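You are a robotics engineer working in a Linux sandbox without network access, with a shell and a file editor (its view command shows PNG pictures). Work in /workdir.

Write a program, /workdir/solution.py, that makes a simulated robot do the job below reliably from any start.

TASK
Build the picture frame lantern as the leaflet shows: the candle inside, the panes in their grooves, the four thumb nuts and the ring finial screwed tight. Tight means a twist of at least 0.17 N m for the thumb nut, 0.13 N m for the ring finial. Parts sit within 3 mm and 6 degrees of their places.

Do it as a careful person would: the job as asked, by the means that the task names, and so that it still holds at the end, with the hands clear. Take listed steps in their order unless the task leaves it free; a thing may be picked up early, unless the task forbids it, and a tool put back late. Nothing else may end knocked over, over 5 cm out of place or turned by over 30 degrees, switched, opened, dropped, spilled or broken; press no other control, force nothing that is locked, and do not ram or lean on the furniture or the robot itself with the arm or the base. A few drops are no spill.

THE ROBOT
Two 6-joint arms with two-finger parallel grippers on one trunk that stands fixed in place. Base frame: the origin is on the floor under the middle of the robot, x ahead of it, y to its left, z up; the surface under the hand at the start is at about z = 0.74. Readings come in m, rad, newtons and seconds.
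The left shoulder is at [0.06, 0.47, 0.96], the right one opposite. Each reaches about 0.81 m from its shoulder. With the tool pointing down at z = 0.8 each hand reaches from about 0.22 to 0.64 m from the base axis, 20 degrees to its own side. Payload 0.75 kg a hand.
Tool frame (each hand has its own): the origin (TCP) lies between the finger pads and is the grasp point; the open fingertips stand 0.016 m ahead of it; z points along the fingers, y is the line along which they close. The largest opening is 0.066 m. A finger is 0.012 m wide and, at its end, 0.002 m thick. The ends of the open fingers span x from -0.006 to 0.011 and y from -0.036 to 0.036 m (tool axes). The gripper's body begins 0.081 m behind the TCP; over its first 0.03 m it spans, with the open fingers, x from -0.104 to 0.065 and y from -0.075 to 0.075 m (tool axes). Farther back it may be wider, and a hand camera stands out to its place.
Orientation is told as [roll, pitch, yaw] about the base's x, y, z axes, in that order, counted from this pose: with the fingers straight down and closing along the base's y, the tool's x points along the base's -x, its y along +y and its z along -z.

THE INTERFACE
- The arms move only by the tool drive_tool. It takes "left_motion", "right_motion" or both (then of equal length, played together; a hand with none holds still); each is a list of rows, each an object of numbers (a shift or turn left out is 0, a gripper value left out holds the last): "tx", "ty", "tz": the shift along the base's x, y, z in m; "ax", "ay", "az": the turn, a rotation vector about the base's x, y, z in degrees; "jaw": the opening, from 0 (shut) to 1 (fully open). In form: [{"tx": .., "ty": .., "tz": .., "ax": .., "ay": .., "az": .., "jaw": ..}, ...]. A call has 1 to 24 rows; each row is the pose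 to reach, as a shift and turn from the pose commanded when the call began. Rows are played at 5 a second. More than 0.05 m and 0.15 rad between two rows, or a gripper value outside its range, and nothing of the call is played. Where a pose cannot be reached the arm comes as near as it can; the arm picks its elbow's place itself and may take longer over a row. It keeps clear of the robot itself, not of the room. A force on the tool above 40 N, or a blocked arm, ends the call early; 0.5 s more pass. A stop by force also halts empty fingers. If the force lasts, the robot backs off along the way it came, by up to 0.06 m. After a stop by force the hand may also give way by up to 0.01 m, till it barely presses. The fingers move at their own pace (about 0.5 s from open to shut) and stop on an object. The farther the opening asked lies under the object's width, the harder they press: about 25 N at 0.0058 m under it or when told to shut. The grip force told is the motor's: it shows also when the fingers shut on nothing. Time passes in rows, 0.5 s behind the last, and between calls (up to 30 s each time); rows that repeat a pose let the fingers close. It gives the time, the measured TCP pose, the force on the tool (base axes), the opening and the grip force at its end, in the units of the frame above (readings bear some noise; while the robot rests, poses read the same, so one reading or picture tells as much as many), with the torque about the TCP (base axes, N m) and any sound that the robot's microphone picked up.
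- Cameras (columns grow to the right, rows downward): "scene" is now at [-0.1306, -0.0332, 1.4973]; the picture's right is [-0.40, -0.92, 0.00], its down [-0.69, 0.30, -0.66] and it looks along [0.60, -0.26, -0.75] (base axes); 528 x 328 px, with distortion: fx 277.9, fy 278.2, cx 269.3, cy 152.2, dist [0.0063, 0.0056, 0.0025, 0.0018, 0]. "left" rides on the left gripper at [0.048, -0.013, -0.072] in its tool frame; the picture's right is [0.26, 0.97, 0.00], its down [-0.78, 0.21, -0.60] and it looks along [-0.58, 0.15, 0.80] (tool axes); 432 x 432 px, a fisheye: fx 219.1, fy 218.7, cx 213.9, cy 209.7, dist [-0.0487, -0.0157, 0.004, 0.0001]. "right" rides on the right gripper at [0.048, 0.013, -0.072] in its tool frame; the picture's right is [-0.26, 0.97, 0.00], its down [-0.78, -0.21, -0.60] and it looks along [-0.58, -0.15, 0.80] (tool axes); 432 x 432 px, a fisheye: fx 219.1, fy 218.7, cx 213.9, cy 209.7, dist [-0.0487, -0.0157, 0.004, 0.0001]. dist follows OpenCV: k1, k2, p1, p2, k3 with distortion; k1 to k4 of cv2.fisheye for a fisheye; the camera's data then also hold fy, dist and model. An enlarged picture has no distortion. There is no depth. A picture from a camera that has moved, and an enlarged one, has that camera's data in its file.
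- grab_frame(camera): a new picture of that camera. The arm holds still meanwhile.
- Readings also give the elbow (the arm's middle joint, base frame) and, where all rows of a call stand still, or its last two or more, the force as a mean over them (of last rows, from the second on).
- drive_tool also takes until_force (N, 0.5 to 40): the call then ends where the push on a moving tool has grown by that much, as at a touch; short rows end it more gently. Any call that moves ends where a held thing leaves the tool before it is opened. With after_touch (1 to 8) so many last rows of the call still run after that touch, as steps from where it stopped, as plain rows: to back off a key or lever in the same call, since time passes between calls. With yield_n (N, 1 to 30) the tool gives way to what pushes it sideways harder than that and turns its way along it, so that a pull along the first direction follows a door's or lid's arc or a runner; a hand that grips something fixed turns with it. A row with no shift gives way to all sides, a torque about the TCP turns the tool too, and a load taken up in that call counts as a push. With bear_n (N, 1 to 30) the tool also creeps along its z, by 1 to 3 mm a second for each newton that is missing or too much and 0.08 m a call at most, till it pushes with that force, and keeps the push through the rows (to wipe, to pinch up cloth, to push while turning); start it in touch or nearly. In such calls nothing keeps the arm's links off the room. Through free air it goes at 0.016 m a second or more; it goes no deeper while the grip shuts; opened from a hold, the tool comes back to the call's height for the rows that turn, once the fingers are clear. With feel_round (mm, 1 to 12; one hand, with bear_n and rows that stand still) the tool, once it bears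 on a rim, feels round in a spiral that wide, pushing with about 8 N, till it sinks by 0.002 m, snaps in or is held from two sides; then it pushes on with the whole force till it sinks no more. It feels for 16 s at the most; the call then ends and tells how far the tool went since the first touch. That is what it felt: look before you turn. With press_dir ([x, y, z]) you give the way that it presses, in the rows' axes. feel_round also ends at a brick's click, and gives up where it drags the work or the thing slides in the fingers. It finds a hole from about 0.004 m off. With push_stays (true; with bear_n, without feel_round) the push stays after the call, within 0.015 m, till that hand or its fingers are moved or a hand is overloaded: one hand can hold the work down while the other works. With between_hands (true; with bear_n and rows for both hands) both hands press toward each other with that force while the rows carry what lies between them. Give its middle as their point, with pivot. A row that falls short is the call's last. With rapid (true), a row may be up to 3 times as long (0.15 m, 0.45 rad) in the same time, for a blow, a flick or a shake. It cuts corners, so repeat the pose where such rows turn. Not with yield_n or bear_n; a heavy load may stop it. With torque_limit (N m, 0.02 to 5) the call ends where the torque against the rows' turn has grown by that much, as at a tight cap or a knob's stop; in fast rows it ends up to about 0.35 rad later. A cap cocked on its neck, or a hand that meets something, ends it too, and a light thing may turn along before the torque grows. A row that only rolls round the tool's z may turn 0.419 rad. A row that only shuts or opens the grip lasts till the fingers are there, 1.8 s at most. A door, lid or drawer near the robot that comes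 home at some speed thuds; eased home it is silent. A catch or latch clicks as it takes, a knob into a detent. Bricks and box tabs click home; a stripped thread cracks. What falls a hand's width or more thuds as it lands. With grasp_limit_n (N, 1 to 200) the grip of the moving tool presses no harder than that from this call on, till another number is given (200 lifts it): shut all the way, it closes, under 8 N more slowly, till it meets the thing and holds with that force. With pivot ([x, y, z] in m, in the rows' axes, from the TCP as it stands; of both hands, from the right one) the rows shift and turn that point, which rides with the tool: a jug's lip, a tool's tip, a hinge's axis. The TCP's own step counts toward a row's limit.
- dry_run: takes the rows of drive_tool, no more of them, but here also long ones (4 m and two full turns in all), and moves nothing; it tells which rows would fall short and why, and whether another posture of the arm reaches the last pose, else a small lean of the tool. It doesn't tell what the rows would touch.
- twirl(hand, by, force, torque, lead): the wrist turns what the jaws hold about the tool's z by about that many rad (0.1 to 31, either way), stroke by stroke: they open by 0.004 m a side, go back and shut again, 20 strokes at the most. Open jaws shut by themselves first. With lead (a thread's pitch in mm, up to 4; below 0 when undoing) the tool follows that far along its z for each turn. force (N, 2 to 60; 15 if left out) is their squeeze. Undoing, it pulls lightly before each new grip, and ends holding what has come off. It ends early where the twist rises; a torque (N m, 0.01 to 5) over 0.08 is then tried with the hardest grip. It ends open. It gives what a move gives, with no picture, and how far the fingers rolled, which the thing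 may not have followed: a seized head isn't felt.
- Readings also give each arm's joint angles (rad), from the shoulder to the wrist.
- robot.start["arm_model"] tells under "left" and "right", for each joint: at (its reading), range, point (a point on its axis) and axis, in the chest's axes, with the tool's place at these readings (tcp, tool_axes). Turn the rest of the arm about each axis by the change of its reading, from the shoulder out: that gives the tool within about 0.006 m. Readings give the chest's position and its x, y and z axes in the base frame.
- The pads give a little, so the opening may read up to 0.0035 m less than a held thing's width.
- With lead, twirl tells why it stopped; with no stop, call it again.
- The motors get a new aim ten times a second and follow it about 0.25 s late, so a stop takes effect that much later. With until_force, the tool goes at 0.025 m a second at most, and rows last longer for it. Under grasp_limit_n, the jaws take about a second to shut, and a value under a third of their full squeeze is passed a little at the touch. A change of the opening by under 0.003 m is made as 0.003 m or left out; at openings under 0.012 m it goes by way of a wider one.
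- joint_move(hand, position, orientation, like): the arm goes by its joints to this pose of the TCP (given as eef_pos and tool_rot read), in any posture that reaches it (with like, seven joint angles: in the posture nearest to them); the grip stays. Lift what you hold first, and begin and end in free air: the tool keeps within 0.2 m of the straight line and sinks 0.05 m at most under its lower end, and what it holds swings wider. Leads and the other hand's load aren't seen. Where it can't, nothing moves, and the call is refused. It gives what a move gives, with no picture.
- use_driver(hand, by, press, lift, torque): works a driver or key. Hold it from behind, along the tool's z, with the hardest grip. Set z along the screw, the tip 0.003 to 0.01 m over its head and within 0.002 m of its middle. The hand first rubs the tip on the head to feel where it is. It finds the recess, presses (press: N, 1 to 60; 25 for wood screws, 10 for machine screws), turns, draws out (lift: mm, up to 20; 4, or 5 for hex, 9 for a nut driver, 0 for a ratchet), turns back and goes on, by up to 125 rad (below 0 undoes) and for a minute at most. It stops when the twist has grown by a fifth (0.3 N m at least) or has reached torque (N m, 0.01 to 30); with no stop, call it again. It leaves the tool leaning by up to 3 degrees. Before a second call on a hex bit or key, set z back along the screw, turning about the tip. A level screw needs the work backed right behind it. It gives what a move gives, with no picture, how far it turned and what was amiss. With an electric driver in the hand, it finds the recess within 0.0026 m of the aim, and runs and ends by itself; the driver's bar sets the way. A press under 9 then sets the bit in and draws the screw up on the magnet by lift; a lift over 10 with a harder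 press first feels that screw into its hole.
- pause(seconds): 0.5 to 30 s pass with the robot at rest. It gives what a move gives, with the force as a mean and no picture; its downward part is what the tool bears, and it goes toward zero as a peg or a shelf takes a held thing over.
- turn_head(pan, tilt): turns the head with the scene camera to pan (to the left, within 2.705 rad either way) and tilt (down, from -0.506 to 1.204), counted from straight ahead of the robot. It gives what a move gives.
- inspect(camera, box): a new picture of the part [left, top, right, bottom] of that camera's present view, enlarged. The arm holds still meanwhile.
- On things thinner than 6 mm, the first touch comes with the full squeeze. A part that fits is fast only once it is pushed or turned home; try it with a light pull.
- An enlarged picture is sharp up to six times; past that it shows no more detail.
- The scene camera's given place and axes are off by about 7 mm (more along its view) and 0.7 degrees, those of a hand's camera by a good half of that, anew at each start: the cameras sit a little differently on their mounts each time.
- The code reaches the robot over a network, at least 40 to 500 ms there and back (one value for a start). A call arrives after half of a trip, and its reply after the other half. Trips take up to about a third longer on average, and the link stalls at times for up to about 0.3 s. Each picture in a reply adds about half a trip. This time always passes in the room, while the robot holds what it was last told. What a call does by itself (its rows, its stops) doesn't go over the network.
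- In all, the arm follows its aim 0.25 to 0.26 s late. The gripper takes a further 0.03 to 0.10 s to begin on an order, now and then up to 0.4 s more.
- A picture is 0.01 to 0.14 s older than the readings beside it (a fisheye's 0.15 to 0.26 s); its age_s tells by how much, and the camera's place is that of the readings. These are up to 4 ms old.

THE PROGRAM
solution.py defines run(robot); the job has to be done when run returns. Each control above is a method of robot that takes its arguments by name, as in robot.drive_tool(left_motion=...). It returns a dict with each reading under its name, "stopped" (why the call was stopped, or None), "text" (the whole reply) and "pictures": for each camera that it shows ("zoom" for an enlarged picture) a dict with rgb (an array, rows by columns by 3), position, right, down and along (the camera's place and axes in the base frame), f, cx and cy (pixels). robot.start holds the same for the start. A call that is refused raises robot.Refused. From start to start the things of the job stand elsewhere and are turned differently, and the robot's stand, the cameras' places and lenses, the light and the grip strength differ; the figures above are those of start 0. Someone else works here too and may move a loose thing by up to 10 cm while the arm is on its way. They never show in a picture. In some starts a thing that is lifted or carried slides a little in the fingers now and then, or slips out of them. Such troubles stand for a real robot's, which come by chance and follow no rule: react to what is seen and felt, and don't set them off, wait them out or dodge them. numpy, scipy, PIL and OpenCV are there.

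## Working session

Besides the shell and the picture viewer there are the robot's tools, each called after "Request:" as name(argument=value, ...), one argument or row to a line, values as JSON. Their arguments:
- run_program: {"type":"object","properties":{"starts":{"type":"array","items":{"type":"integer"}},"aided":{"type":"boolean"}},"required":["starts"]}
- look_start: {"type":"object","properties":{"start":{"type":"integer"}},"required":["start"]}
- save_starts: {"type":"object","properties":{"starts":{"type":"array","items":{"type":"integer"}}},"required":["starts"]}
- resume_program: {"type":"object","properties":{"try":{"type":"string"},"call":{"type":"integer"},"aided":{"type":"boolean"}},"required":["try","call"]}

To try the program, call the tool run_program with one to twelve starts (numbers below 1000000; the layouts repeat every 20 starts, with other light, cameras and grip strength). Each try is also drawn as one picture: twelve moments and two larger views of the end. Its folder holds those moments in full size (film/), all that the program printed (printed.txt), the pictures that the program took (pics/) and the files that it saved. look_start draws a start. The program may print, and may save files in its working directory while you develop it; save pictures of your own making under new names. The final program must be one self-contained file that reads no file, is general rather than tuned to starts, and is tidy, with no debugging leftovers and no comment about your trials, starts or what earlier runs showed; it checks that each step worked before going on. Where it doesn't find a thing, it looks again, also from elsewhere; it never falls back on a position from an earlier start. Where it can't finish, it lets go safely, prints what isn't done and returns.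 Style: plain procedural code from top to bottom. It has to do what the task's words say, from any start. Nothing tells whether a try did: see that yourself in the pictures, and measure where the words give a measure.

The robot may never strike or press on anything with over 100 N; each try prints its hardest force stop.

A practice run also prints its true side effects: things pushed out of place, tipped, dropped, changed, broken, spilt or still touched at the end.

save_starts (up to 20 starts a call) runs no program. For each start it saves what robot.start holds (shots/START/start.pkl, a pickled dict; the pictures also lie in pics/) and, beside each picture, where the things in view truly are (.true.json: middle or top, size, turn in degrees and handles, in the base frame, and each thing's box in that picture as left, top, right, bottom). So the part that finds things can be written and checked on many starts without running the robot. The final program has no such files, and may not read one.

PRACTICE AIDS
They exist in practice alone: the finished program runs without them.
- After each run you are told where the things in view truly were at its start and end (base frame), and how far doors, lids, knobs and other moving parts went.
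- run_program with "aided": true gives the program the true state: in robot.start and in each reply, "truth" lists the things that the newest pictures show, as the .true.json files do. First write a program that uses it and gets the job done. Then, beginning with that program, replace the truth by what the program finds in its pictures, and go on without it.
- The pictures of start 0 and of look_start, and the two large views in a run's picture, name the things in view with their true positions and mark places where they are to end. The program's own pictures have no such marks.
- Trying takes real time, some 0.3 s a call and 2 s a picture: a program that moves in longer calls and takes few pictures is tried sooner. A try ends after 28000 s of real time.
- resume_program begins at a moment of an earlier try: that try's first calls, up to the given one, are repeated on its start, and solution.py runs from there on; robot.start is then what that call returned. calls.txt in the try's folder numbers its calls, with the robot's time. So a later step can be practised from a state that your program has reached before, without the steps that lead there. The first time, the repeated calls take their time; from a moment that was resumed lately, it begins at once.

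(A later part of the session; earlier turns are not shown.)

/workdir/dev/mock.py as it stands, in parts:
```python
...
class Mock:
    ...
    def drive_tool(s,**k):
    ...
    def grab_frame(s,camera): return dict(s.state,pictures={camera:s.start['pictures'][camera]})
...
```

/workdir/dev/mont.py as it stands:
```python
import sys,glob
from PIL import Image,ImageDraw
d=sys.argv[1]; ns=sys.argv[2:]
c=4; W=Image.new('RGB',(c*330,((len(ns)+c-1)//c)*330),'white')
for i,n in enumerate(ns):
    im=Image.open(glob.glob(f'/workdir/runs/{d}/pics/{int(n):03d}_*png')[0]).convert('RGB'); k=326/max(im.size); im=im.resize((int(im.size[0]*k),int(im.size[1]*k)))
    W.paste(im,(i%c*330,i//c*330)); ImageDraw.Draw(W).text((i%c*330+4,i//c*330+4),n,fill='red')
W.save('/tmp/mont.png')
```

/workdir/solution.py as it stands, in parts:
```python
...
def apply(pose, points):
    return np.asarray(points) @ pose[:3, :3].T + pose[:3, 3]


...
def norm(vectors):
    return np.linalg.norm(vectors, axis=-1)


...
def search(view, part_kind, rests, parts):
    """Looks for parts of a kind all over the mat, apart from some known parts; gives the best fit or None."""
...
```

```bash
cd /workdir; ls runs/055_start118/pics/*.png | sed 's/.*\///' | awk -F_ '$1>630 && $1<790 {printf "%d ", $1}'; echo; L=$(ls runs/055_start118/pics/*.png | sed 's/.*\///' | awk -F_ '$1>655 && $1<745 {printf "%d\n", $1}' | sort -n | head -24 | tr '\n' ' '); python3 dev/mont.py 055_start118 $L
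```

```text
632 633 634 637 638 641 642 643 647 648 652 653 654 655 656 662 663 664 665 666 673 679 684 689 695 702 708 713 737 746 748 749 755 756 757 760 761 775 776 777 778 779 780 781 782 783 785 787 789 
```

View /tmp/mont.png

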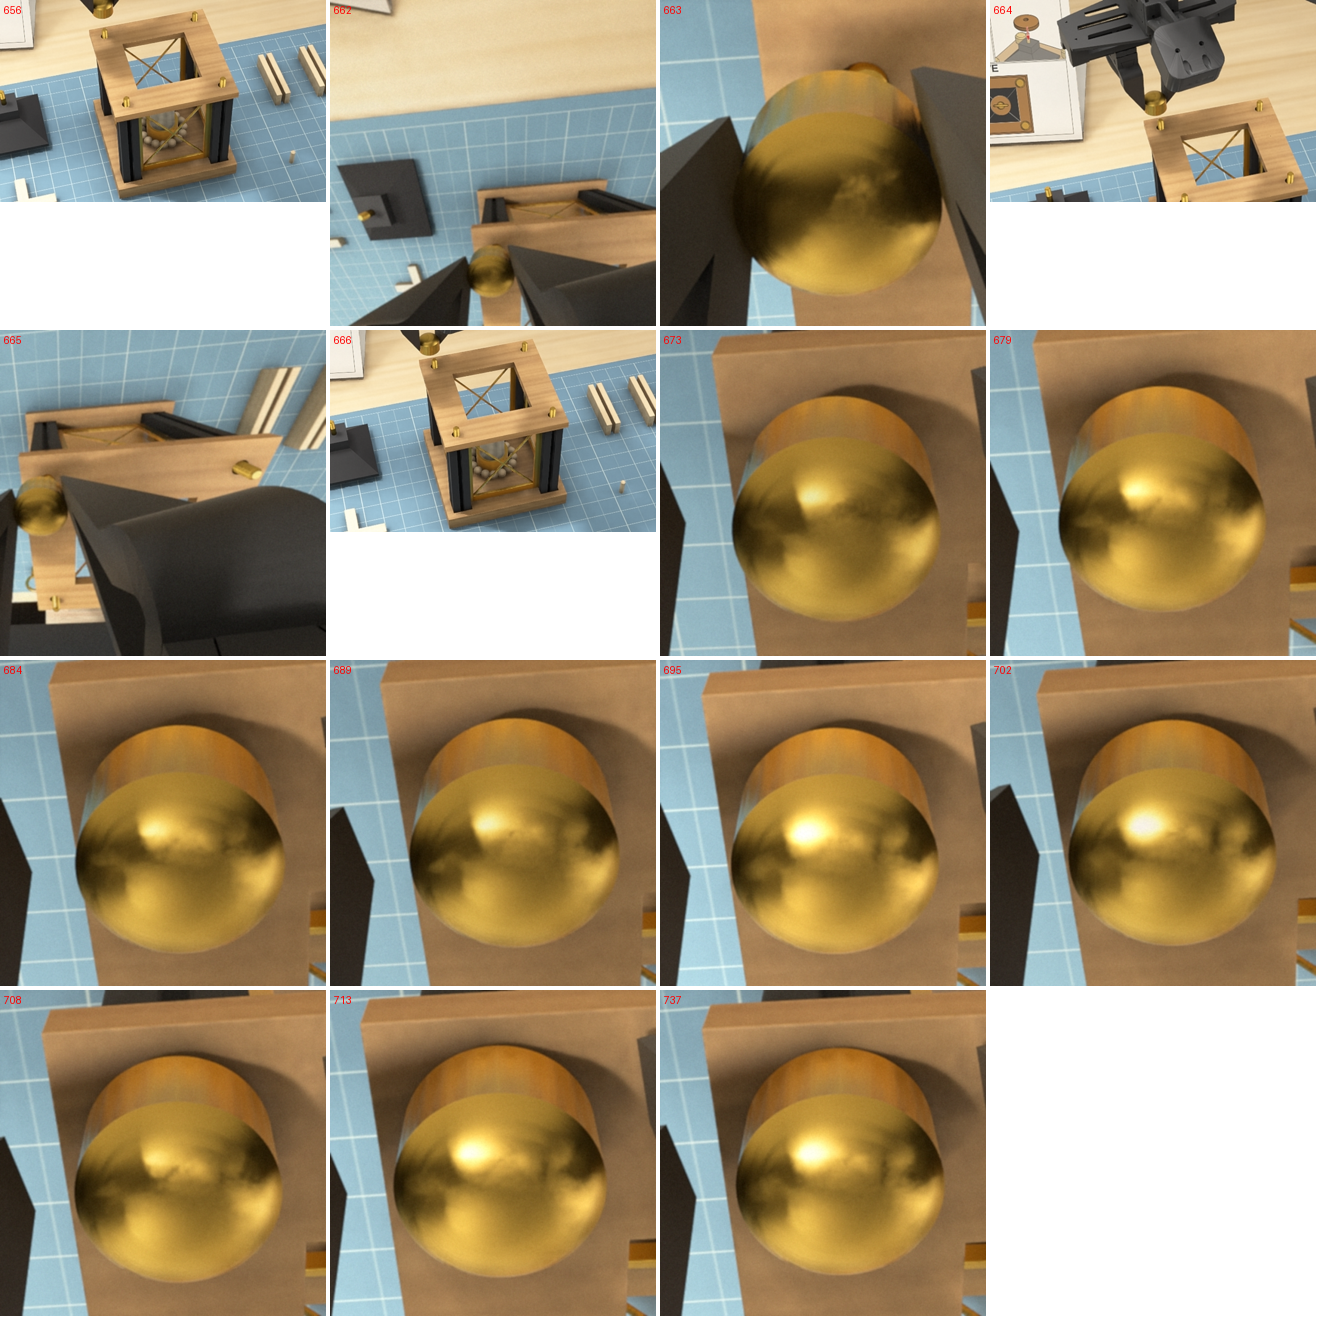

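```bash
cd /workdir; ls runs/055_start118/pics | sed -n 1,6p; cat runs/055_start118/pics/737_zoom.json | head -c 900; echo; python3 dev/mont.py 055_start118 737 746 748 749 755 756 757 760 761 $(ls runs/055_start118/pics/*.png | sed 's/.*\///' | awk -F_ '$1>788 && $1<815 {printf "%d\n", $1}' | sort -n | head -11 | tr '\n' ' '); cp /tmp/mont.png /tmp/m118.png; python3 dev/mont.py 055_start116 177 178 180 181 182 183 184 192 193 194 195 196 205 206 207 217 224 225 226 233
```

```text
000_left.json
000_left.png
000_right.json
000_right.png
000_scene.json
000_scene.png
{"position": [0.5425, -0.1287, 0.9724], "right": [-0.1432, -0.9888, -0.0422], "down": [-0.7649, 0.0835, 0.6387], "along": [-0.6281, 0.1237, -0.7683], "f": 1106.0, "cx": 231.7, "cy": 378.9, "age_s": 0.228}
```

View /tmp/m118.png

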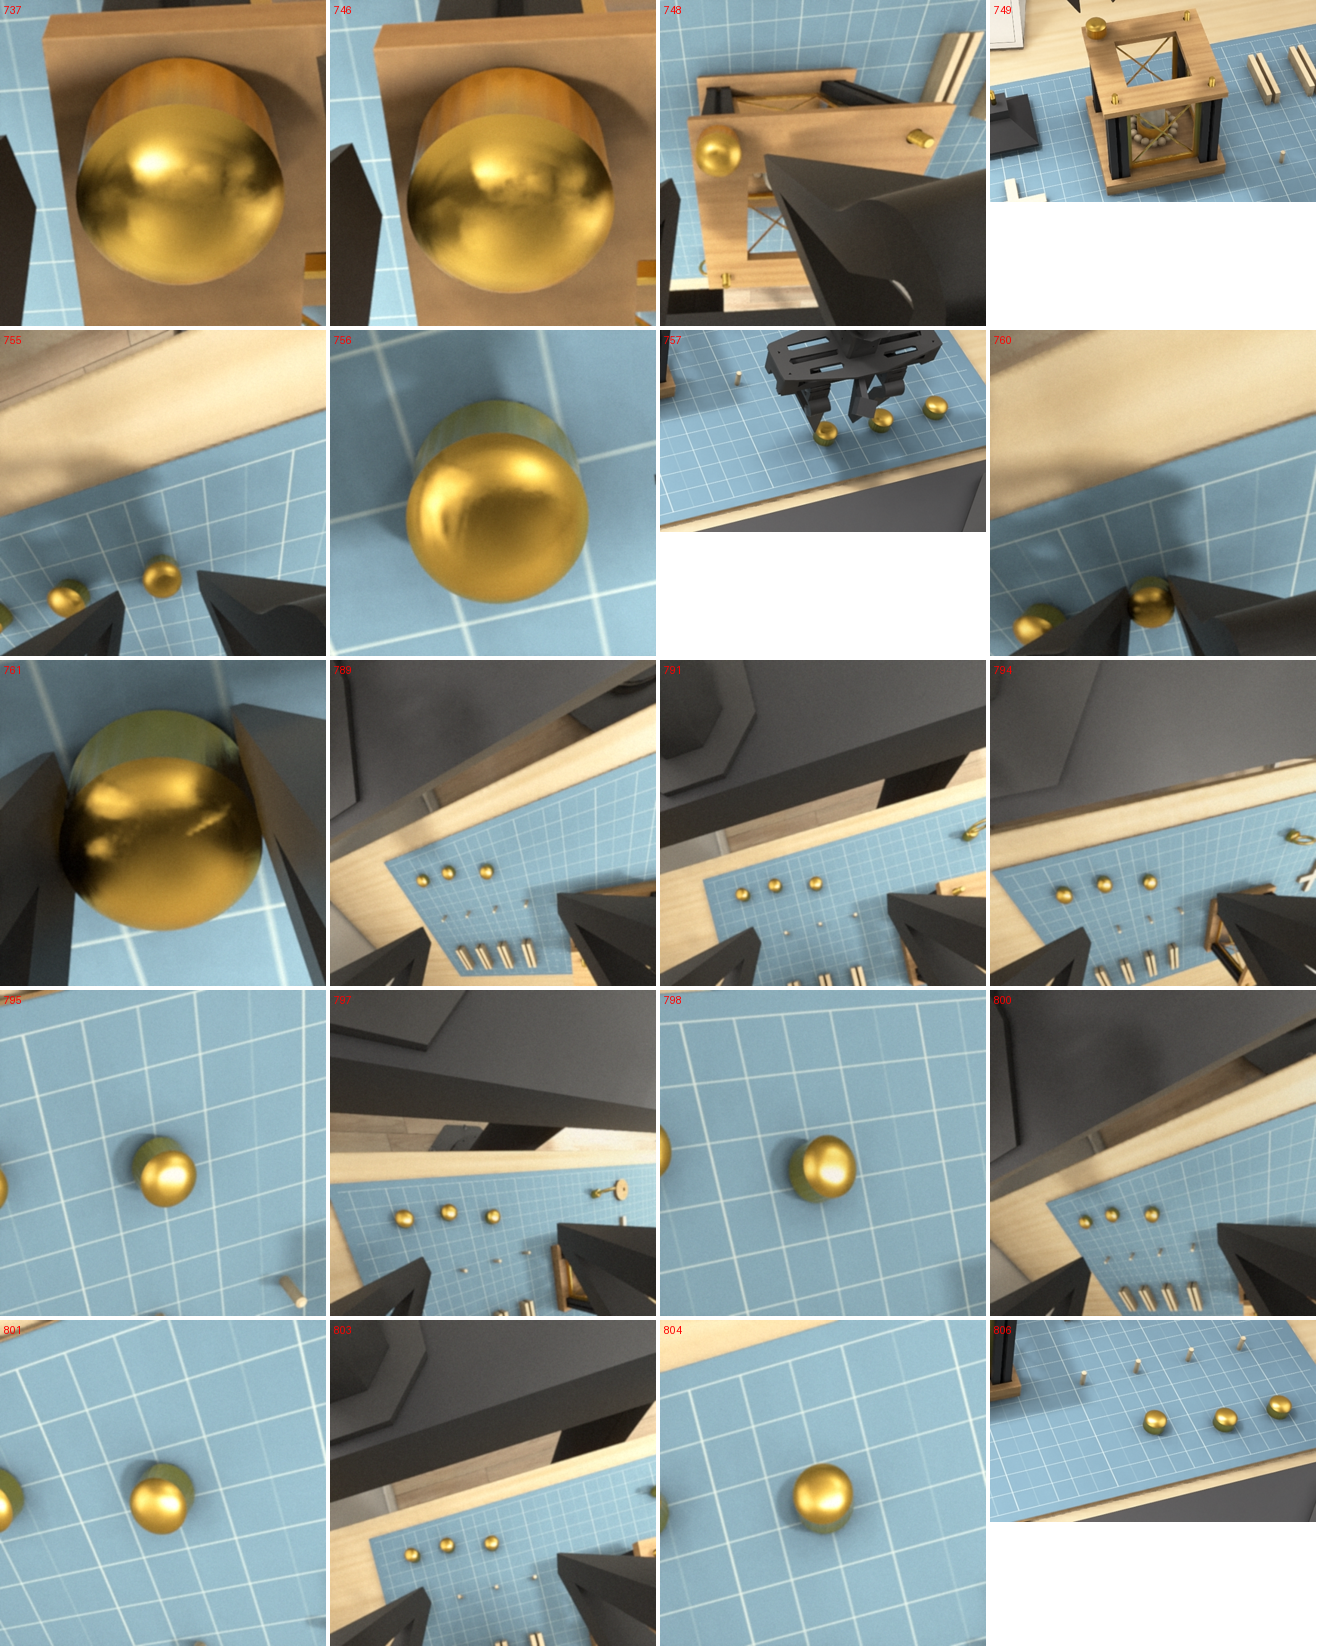

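View /tmp/mont.png

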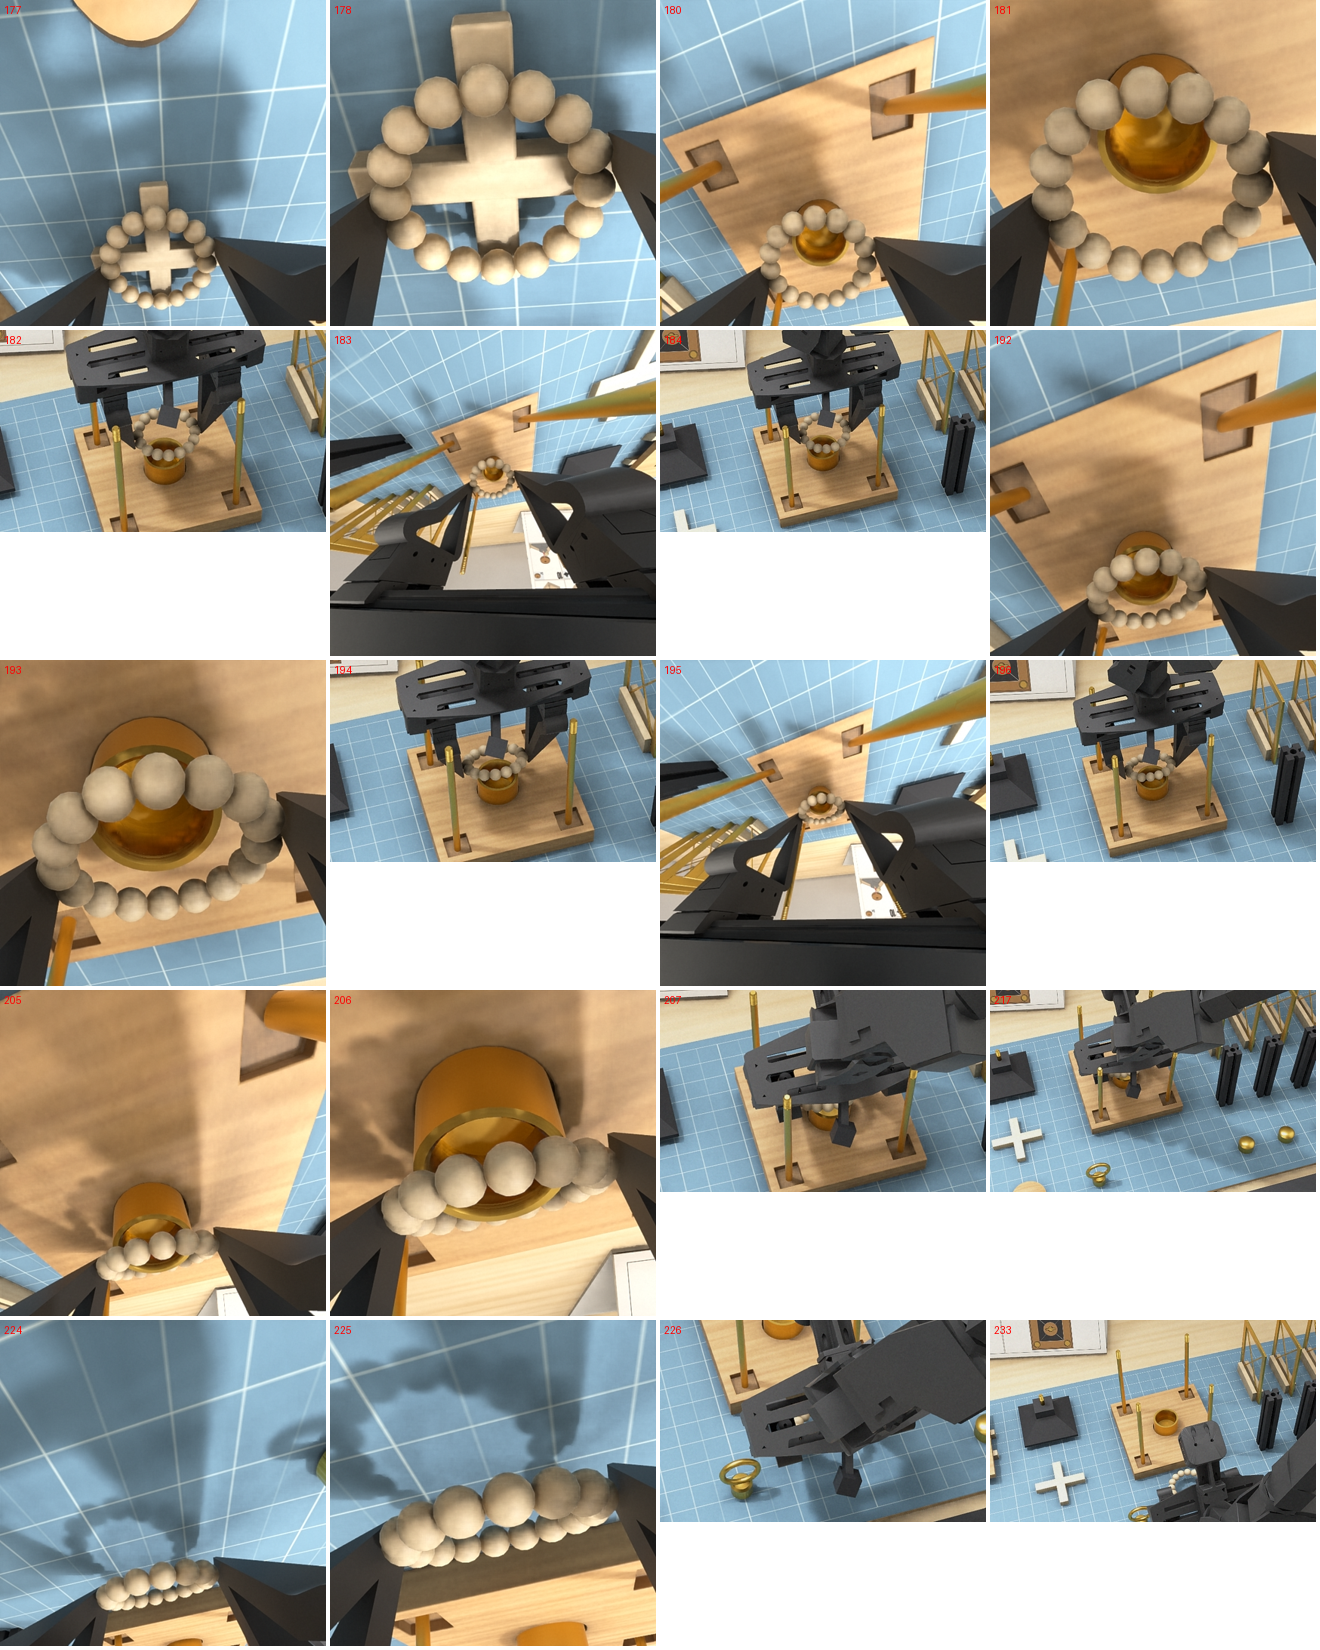

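```bash
cd /workdir; cat > dev/probe_nut.py <<'E'
import numpy as np
from scipy.spatial.transform import Rotation
def run(robot):
    def show(tag, r):
        t = robot.grab_frame(camera='right').get('truth') or []
        t = t.get('things', t) if isinstance(t, dict) else t
        things = [x for x in t if 'nut' in str(x.get('name')) or 'crown' in str(x.get('name'))]
        print(tag, 'M', r['right_moment'], 'F', r['right_ft_force'], 'w', r['right_grip_width'], r['right_finger_force'], 'j6', r['right_joint angles'][6], r['right_eef_pos'],
              [(x['name'][-5:], x.get('turn', x.get('turn_deg', x.get('turned')))) for x in things if x.get('middle', [0, 0, 1])[2] > 0.85])
        return things
    r = robot.start
    print(show('start', r)[:2])
    for i in range(14):
        axis = Rotation.from_euler('xyz', r['right_tool_rot']).apply([0, 0, -1]) * 4.6
        r = robot.drive_tool(right_motion=[dict(ax=float(axis[0]), ay=float(axis[1]), az=float(axis[2]))])
        show(i, r)
E
cp dev/probe_nut.py solution.py; find shots -name '*.true.json' | head -1 | xargs head -c 500
```

```text
{"time_s": 0.0, "things": [{"name": "candle cup", "centre": [0.353, 0.108, 0.759], "size": [0.036, 0.036, 0.026], "yaw": -90.0, "tilt": 0, "foot_top_z": [0.746, 0.772], "box": [235, 160, 245, 172]}, {"name": "beaded ring", "centre": [0.383, 0.008, 0.761], "size": [0.059, 0.059, 0.01], "yaw": -90.0, "tilt": 0, "foot_top_z": [0.756, 0.766], "box": [260, 152, 275, 165]}, {"name": "unlit candle", "centre": [0.353, 0.188, 0.776], "size": [0.028, 0.028, 0.06], "yaw": -90.0, "tilt": 0, "foot_top_z": [0
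```

```bash
cd /workdir; sed -i "s/x.get('turn', x.get('turn_deg', x.get('turned')))/x['yaw']/; s/x.get('middle', \[0, 0, 1\])\[2\]/x['centre'][2]/" dev/probe_nut.py; cp dev/probe_nut.py solution.py; python3 -c "import ast;ast.parse(open('solution.py').read())"; sed -n 686,693p runs/055_start118/calls.txt
```

```text
686 1280.0 s drive_tool
687 1281.1 s drive_tool
688 1282.2 s drive_tool
689 1283.3 s drive_tool
690 1284.7 s drive_tool
691 1286.2 s drive_tool
692 1287.3 s drive_tool
693 1287.7 s inspect
```

Request:
resume_program(
  try="055_start118",
  call=690,
  aided=true,
)

```text
start 118: the program ran to its end; ended at 1311 s after 29 calls; force stops 0; side effects: none; picture: runs/056_start118/film.png
truly, at the start (base frame, m): candle cup middle [0.353, 0.108, 0.759], turned -90.0 degrees; beaded ring middle [0.383, 0.008, 0.761], turned -90.0 degrees; unlit candle middle [0.353, 0.188, 0.776], turned -90.0 degrees; grooved post middle [0.368, -0.297, 0.804], turned -90.0 degrees; framed pane middle [0.488, -0.316, 0.8], turned 0.0 degrees; grooved post middle [0.368, -0.357, 0.804], turned -90.0 degrees; framed pane middle [0.488, -0.371, 0.8], turned 0.0 degrees; grooved post middle [0.368, -0.417, 0.804], turned -90.0 degrees; framed pane middle [0.488, -0.426, 0.8], turned 0.0 degrees; grooved post middle [0.368, -0.477, 0.804], turned -90.0 degrees; framed pane middle [0.488, -0.481, 0.8], turned 0.0 degrees; lantern crown plate middle [0.478, 0.158, 0.762], turned -90.0 degrees; lantern roof middle [0.498, 0.008, 0.781], turned -90.0 degrees; round hood middle [0.288, 0.008, 0.752], turned -90.0 degrees; thumb nut middle [0.283, -0.297, 0.754], turned -90.0 degrees; thumb nut middle [0.283, -0.357, 0.754], turned -90.0 degrees
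truly, at the end (base frame, m): candle cup middle [0.44, -0.161, 0.771], turned -143.0 degrees; beaded ring middle [0.439, -0.161, 0.769], turned -101.0 degrees; unlit candle middle [0.439, -0.161, 0.792], turned -91.0 degrees; grooved post middle [0.49, -0.112, 0.816], turned -90.0 degrees; framed pane middle [0.489, -0.162, 0.818], turned 90.0 degrees; grooved post middle [0.489, -0.212, 0.816], turned -91.0 degrees; framed pane middle [0.44, -0.112, 0.818], turned -1.0 degrees; grooved post middle [0.39, -0.111, 0.816], turned -91.0 degrees; framed pane middle [0.439, -0.211, 0.818], turned -1.0 degrees; grooved post middle [0.389, -0.211, 0.816], turned -90.0 degrees; framed pane middle [0.39, -0.161, 0.818], turned 90.0 degrees; lantern crown plate middle [0.439, -0.161, 0.878], turned -90.0 degrees; lantern roof middle [0.498, 0.008, 0.781], turned -90.0 degrees; round hood middle [0.288, 0.008, 0.752], turned -90.0 degrees; thumb nut middle [0.49, -0.112, 0.89], turned 134.0 degrees; thumb nut middle [0.283, -0.357, 0.754], turned -90.0 degrees
start M [-0.13, 0.09, 0.07] F [2.1, 0.8, 3.3] w 0.0207 23.1 j6 -2.279 [0.4899, -0.1171, 0.9027] [('plate', -92.0), ('b nut', 135.0)]
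[{'name': 'lantern crown plate', 'centre': [0.439, -0.163, 0.878], 'size': [0.128, 0.128, 0.008], 'yaw': -92.0, 'tilt': 0, 'foot_top_z': [0.874, 0.882]}, {'name': 'thumb nut', 'centre': [0.491, -0.115, 0.89], 'size': [0.022, 0.022, 0.017], 'yaw': 135.0, 'tilt': 0, 'foot_top_z': [0.882, 0.899]}]
0 M [0.02, -0.11, 0.23] F [-0.8, -1.1, -0.6] w 0.0207 23.0 j6 -2.211 [0.4903, -0.1173, 0.9027] [('plate', -92.0), ('b nut', 135.0)]
1 M [0.04, -0.05, 0.25] F [-1.0, -1.0, 0.0] w 0.0207 23.0 j6 -2.126 [0.4907, -0.1176, 0.9029] [('plate', -92.0), ('b nut', 134.0)]
2 M [0.06, -0.05, 0.25] F [0.8, -0.5, -0.4] w 0.0207 22.8 j6 -2.049 [0.4911, -0.1181, 0.903] [('plate', -92.0), ('b nut', 133.0)]
3 M [0.15, -0.13, 0.1] F [-3.0, -3.6, 0.1] w 0.0205 23.8 j6 -1.963 [0.4914, -0.1189, 0.9031] [('plate', -92.0), ('b nut', 133.0)]
4 M [0.14, -0.1, 0.15] F [-0.2, -3.3, 0.5] w 0.0203 23.4 j6 -1.883 [0.4916, -0.1197, 0.9032] [('plate', -92.0), ('b nut', 133.0)]
5 M [0.14, -0.11, 0.21] F [-0.5, -1.8, 0.1] w 0.0205 22.8 j6 -1.803 [0.4922, -0.1201, 0.9033] [('plate', -92.0), ('b nut', 133.0)]
6 M [0.1, 0.01, 0.11] F [-0.5, -1.1, -0.6] w 0.0199 23.2 j6 -1.714 [0.4924, -0.1212, 0.9032] [('plate', -92.0), ('b nut', 133.0)]
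7 M [0.16, -0.12, 0.12] F [-3.9, -5.0, -2.0] w 0.0196 23.3 j6 -1.635 [0.4925, -0.1219, 0.9033] [('plate', -92.0), ('b nut', 133.0)]
8 M [-0.01, 0.11, 0.11] F [1.7, -0.2, 0.5] w 0.0188 22.8 j6 -1.552 [0.4927, -0.1209, 0.903] [('plate', -91.0), ('b nut', 134.0)]
9 M [0.05, -0.04, 0.07] F [-0.1, -2.9, 2.1] w 0.0181 22.7 j6 -1.47 [0.4937, -0.1219, 0.9026] [('plate', -91.0), ('b nut', 134.0)]
10 M [-0.04, 0.03, 0.01] F [1.2, 0.8, 0.7] w 0.0 17.9 j6 -1.386 [0.4979, -0.126, 0.9053] [('plate', -90.0), ('b nut', 134.0)]
11 M [-0.01, 0.08, 0.02] F [3.2, 1.8, -0.2] w 0.0 18.6 j6 -1.312 [0.4982, -0.1266, 0.9054] [('plate', -90.0), ('b nut', 134.0)]
12 M [-0.01, 0.02, 0.06] F [1.8, 1.5, 1.3] w 0.0 18.2 j6 -1.234 [0.4986, -0.1268, 0.9049] [('plate', -90.0), ('b nut', 134.0)]
13 M [-0.03, 0.05, 0.02] F [-0.1, -0.8, 0.3] w 0.0 18.0 j6 -1.15 [0.4985, -0.1276, 0.9041] [('plate', -90.0), ('b nut', 134.0)]
```

```bash
cd /workdir; cp dev/final_0350.py solution.py; grep -n -A14 "^def kind" src/10_shapes.py; grep -nE "^(RING|CUP|HOOD|CROWN|ROOF|FINIAL|NUT|CANDLE|POST|PANE) = " -A5 src/10_shapes.py; python3 - <<'E'
import glob,re,numpy as np
for f in sorted(glob.glob('runs/0[45]*/log.txt')):
    L=open(f).read().split('\n')
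    for i,l in enumerate(L):
        m=re.search(r'in hand (.*?) \[.*\] \d+ \[(.*)\]',l)
        if m:
            v=np.array(m.group(2).split(),float)
            if np.linalg.norm(v[3:5])>110:
                nxt=[x[:90] for x in L[i+1:i+40] if re.search('PLACED|TROUBLE|HEIGHT',x)][:1]
                print(f[5:17],m.group(1),v.round(),nxt)
E
```

```text
168:def kind(name, form, period, colour="pale", count=1, holds=(), rack=None, raised=0, reversible=False, rights=0,
169-         lies=()):
170-    """period: the turn after which it looks the same, 0 if it is round. It comes on a rack, raised by so much.
171-
172-    reversible: it is the same upside down. rights: the tilt from which it safely rights itself on the mat.
173-    lies: the turns, as rotation vectors, in which it can be left other than upright.
174-    """
175-    return SimpleNamespace(
176-        name=name, form=form, bulk=form, racked=form, period=period * DEG, colour=colour, count=count, holds=holds,
177-        ways={}, rack=rack, raised=raised * MM, reversible=reversible, rights=rights * DEG,
178-        lies=[frame(turn(vector * DEG)) for vector in lies])
179-
180-
181-HOLDER = kind("pane holder", bars_shape((68, 7, 20, (0, 5.4)), (68, 7, 20, (0, -5.4))), 180)
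182-CROSS = kind("cross", bars_shape((70, 10, 10, (0, 0)), (10, 70, 10, (0, 0))), 90)
195:CROWN = kind("crown plate", crown_shape(), 90, holds=CROWN_HOLDS, rack=BARS, raised=12, reversible=True, rights=10)
196:ROOF = kind("roof", roof_shape(), 90, "dark", holds=[hold(0, 0, 42, 28)], rights=42, lies=[123 * Y])
197:POST = kind("post", post_shape(), 90, "dark", 4, POST_HOLDS, PEG, reversible=True, lies=[90 * Y])
198:PANE = kind("pane", pane_shape(), 180, "brass", 4, PANE_HOLDS, HOLDER, reversible=True, lies=[90 * Y])
199:RING = kind("beaded ring", ring_shape(), 22.5, holds=[hold(0, 0, 6.5, 57), hold(0, 24.2, 6, 9.7, cost=4)],
200-            rack=CROSS, raised=10, reversible=True, rights=20)
201:CANDLE = kind("candle", shape(drum(28, 0, 59) + stroke(59.5 * Z, 65 * Z, 0.5, 0.7)), 0, holds=CANDLE_HOLDS,
202-              rights=10, lies=[90 * Y])
203:HOOD = kind("hood", hood_shape(), 0, holds=[hold(0, 0, 6.5, 46), hold(0, 0, 3, 46, cost=2)],
204-            rights=40, lies=[90 * Y, 180 * Y])
205:CUP = kind("candle cup", shape(drum(36, 0, 26) + circle(31.5, 26)), 0, "brass",
206-           holds=[hold(0, 0, 14, 36), hold(0, 0, 20, 36, cost=3)], rights=25, lies=[90 * Y, 180 * Y])
207:FINIAL = kind("ring finial", finial_shape(), 180, "brass", holds=FINIAL_HOLDS, rights=20, lies=[101 * X])
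208:NUT = kind("thumb nut", shape(barrel(22, 0, 13) + circle(22, 0.7) + circle(22, 13) + circle(6.5, 0)), 0, "brass", 4,
209-           [hold(0, 0, 7.5, 22)], rights=25, lies=[90 * Y, 180 * Y])
210-KINDS = [BASE, CROWN, ROOF, POST, PANE, RING, CANDLE, HOOD, CUP, FINIAL, NUT]
211-PANE.racked, PANE.bulk = pane_shape(False), bars_shape((86.6, 2.8, 108, (0, 0)))
212-
213-FINGER = shape([ConvexHull(np.r_[oblong(9, 2, 16, (0, 1)), oblong(16, 24, -55, (0, 12)), oblong(62, 18, -55, (0, 15))])]
040_start67/ post [-10.  -1. -19.  -8. 214.  -2.] ['[241 383s] PLACED post [ 0.34  0.52 -0.1  -1.24 -0.12 -2.85]']
046_start84/ candle cup [ -3.   0.   1.   2. 180.   0.] ['[134 263s] PLACED candle cup [ -1.59   0.73   3.06   5.57 177.64  -2.71]']
046_start88/ candle cup [ -3.   0.   1.   5. 195.   7.] ['[132 258s] PLACED candle cup [ -2.23   0.68   3.16  13.28 189.06   2.47]']
051_start89/ thumb nut [ -0.  -0.   1. -51. 132.  -1.] ['[1299 2145s] HEIGHT [-0.36 -0.01  6.34  0.25  0.01 -3.02]']
051_start91/ pane [  15.   -1.   -8.  -10. -160.  -32.] ['[1524 2721s] TROUBLE the base is not where it was']
051_start91/ pane [-12.  -3.  -8. -28. 134.  -5.] ['[1524 2721s] TROUBLE the base is not where it was']
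051_start91/ pane [-23.   2. -25.  -5. 171. -18.] ['[1524 2721s] TROUBLE the base is not where it was']
052_start95/ pane [-15.  -1.   4.  -5. 163.  -1.] ['[399 635s] PLACED pane [-18.1    1.94   5.86   0.17 162.31   0.73]']
052_start95/ pane [  19.    1.   -6.    4. -207.   -2.] ['[420 663s] PLACED pane [-13.74   1.92   0.76  -4.37 117.4   -2.45]']
052_start95/ pane [-11.  -1.  -0.  -8. 119.  -6.] ['[420 663s] PLACED pane [-13.74   1.92   0.76  -4.37 117.4   -2.45]']
052_start96/ thumb nut [ -1.  -0.   1. -19. 137.  -1.] ['[838 1527s] HEIGHT [-0.18 -0.1   6.03  0.61 -0.84 -2.75]']
```

```bash
cd /workdir; python3 - <<'E'
import glob,re,numpy as np
for f in sorted(glob.glob('runs/0[45]*/log.txt')):
    L=open(f).read().split('\n')
    a=[i for i,l in enumerate(L) if 'in hand beaded' in l]; b=[i for i,l in enumerate(L) if 'PLACED beaded' in l]
    if a and b:
        seg=L[a[0]:b[-1]+1]
        print(f[5:17],sum('dip' in l for l in seg),sum('wiggle' in l for l in seg),sum('settle' in l for l in seg),re.sub(r'\s+',' ',seg[-1].split('ring')[1]), re.sub(r'\s+',' ',seg[-2].split('ring')[-1])[-50:])
E
```

```text
040_start60/ 2 0 1  [ 1.42 0.37 0.2 -2.07 2.63 6.11]  [0.59 0.74] 103 [ 0. -0.02 0.04 -1.12 1.22 -0.35]
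040_start61/ 1 0 1  [ 0.11 -0.4 -0.07 -0.89 -0.42 0.5 ] 0.58 0.48] 104 [-0.03 -0.01 0.07 0.39 -0.91 -0.71]
040_start62/ 1 0 1  [-0.73 1.08 0.17 -3.33 0.78 0.68]  [0.57 0.51] 112 [ 0.11 0.02 -0. -0.5 -0.53 0.36]
040_start63/ 1 0 1  [-0.04 0.29 0.03 -1.79 -1.59 1.86]  [0.59 0.61] 118 [-0. -0.04 0.14 0.49 -2.7 -0.91]
040_start64/ 1 0 1  [-0.28 0.03 -0.03 -1.44 -0.83 5.61] [0.59 0.65] 116 [ 0.02 0.01 0.23 0.44 -1.99 -1.62]
040_start65/ 1 0 1  [ 0.11 0.73 -0.12 1.94 -0.55 -0.44] .55 0.49] 116 [-0.03 -0.02 0.14 -0.89 -2.05 -1.58]
040_start66/ 1 1 2  [ 2.73 2.13 1.57 5.25 -12.39 4.79] [0.56 0.46] 99 [-0.15 -0.05 0.15 0.49 -4.59 -0.51]
040_start67/ 1 0 1  [ 0.4 1.04 -0.15 -0.27 -1.59 2.14]  [0.6 0.5] 119 [-0.01 0.05 0.12 -0.32 -0.22 -1.45]
041_start61/ 1 0 2  [ 0.79 0.65 0.25 1.5 -6.84 -4.43] [0.6 0.63] 101 [-0.03 -0.01 0.05 -0.67 0.33 -1.31]
041_start63/ 1 0 1  [ 0.6 -0.64 -0.24 -0.24 -4.81 -0.11] 0.64 0.59] 119 [-0.01 -0.01 0.13 -0.68 -1.98 0.1 ]
046_start82/ 1 0 1  [ 0.7 1.13 0.78 -1.07 -10.23 3.26] .59 0.56] 111 [-0.03 -0.04 0.08 -0.63 -2.68 -0.9 ]
046_start83/ 1 0 4  [ 1.79 0.96 0.34 -6.16 7.29 1.75]  [0.65 0.64] 109 [-0.32 -0.05 0.5 -5.62 9.2 -1.98]
046_start84/ 1 0 1  [-0.13 -0.12 0.1 -3.71 2.85 -0.77] [0.65 0.48] 115 [-0.08 0.03 0.13 0.35 -0.59 -0.85]
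046_start85/ 1 0 1  [-0.37 1.53 0.07 -0.69 -0.19 0.63] .58 0.58] 111 [-0.05 -0.03 0.11 -0.54 -1.23 -1.47]
046_start86/ 1 0 1  [-0.04 -0.06 0.05 -1.55 -0.9 -1.26] 0.58 0.52] 116 [-0.03 -0.02 0.09 -0.03 1.73 -1.63]
046_start87/ 1 0 1  [-0.34 0.13 -0.07 2.02 -1.67 3.81]  [0.6 0.49] 122 [ 0. -0.01 0.08 0.11 -2.45 -0.26]
046_start88/ 1 0 1  [ 0.02 0.46 0.03 1.13 -4.7 -0.29] [0.55 0.57] 114 [-0.04 -0.01 0.1 -0.08 -1.6 -1.21]
051_start89/ 1 0 5  [-0.88 0.27 0.07 -2.78 -1.93 -4.68] 0.58 0.61] 149 [-0.03 -0.01 0.06 -0.28 0.29 -1.32]
051_start90/ 1 0 1  [ 0.38 -0.79 -0.19 -1.02 -3.9 -4.16] 0.61 0.6 ] 167 [-0.03 0.02 0.19 -0.53 -6.09 -2.87]
051_start92/ 1 0 2  [-0.38 -0.72 -0.05 -2.46 0.35 -3.11]  [0.63 0.61] 146 [-0.04 0. 0.12 0.51 -0.67 -1.93]
052_start100 1 0 1  [-0.03 0.49 0.07 1.61 -3.71 0.09] 0.57 0.5 ] 102 [-0.04 -0.03 0.1 -0.19 -4.04 -0.31]
052_start93/ 1 0 1  [ 0.12 0.4 0.26 2.45 -0.98 -2.42] [0.56 0.64] 114 [-0.05 -0.01 0.13 0.24 0.61 -1.25]
052_start94/ 1 0 1  [ 1.08 1.32 0.61 2.56 -5.33 0.89] 0.61 0.73] 102 [-0.07 -0.05 0.13 -0.59 -1.2 -1.03]
052_start95/ 1 0 1  [-0.09 0.82 0.05 0.48 0.17 1.12]  [0.65 0.48] 111 [-0.05 -0.02 0.1 0.82 1.47 -1.15]
052_start96/ 1 0 1  [ 0.19 0.14 -0.05 -0.18 -0.72 2.72]  [0.61 0.65] 117 [-0.01 0.02 0.1 -0.1 -1.53 -2.93]
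052_start97/ 1 0 1  [ 0.23 0.51 0.05 2.43 -2.97 -6.92] [0.58 0.42] 114 [-0.02 0.01 0.09 -0.11 0.95 -1.17]
052_start98/ 3 0 2  [ 0.32 0.63 0.61 -2.12 -12.26 -0.91] [0.57 0.48] 90 [-0.03 -0.01 0.07 -1.2 -1.81 -0.78]
052_start99/ 1 0 1  [ 0.97 0.6 0.09 3.43 -2.45 3.84]  [0.62 0.52] 117 [-0.03 -0.13 0.1 -1.06 3.56 0.4 ]
054_start102 1 0 1  [ 0.92 1.51 -0.1 1.12 0.13 -3.48] 0.59 0.66] 111 [-0.07 -0.03 0.11 -0.11 0.35 -2.01]
054_start108 1 0 1  [ 0.09 0.2 -0.02 1.41 0.08 -4.31] .59 0.56] 117 [-0.04 -0.01 0.14 -0.01 -0.75 -1.72]
```

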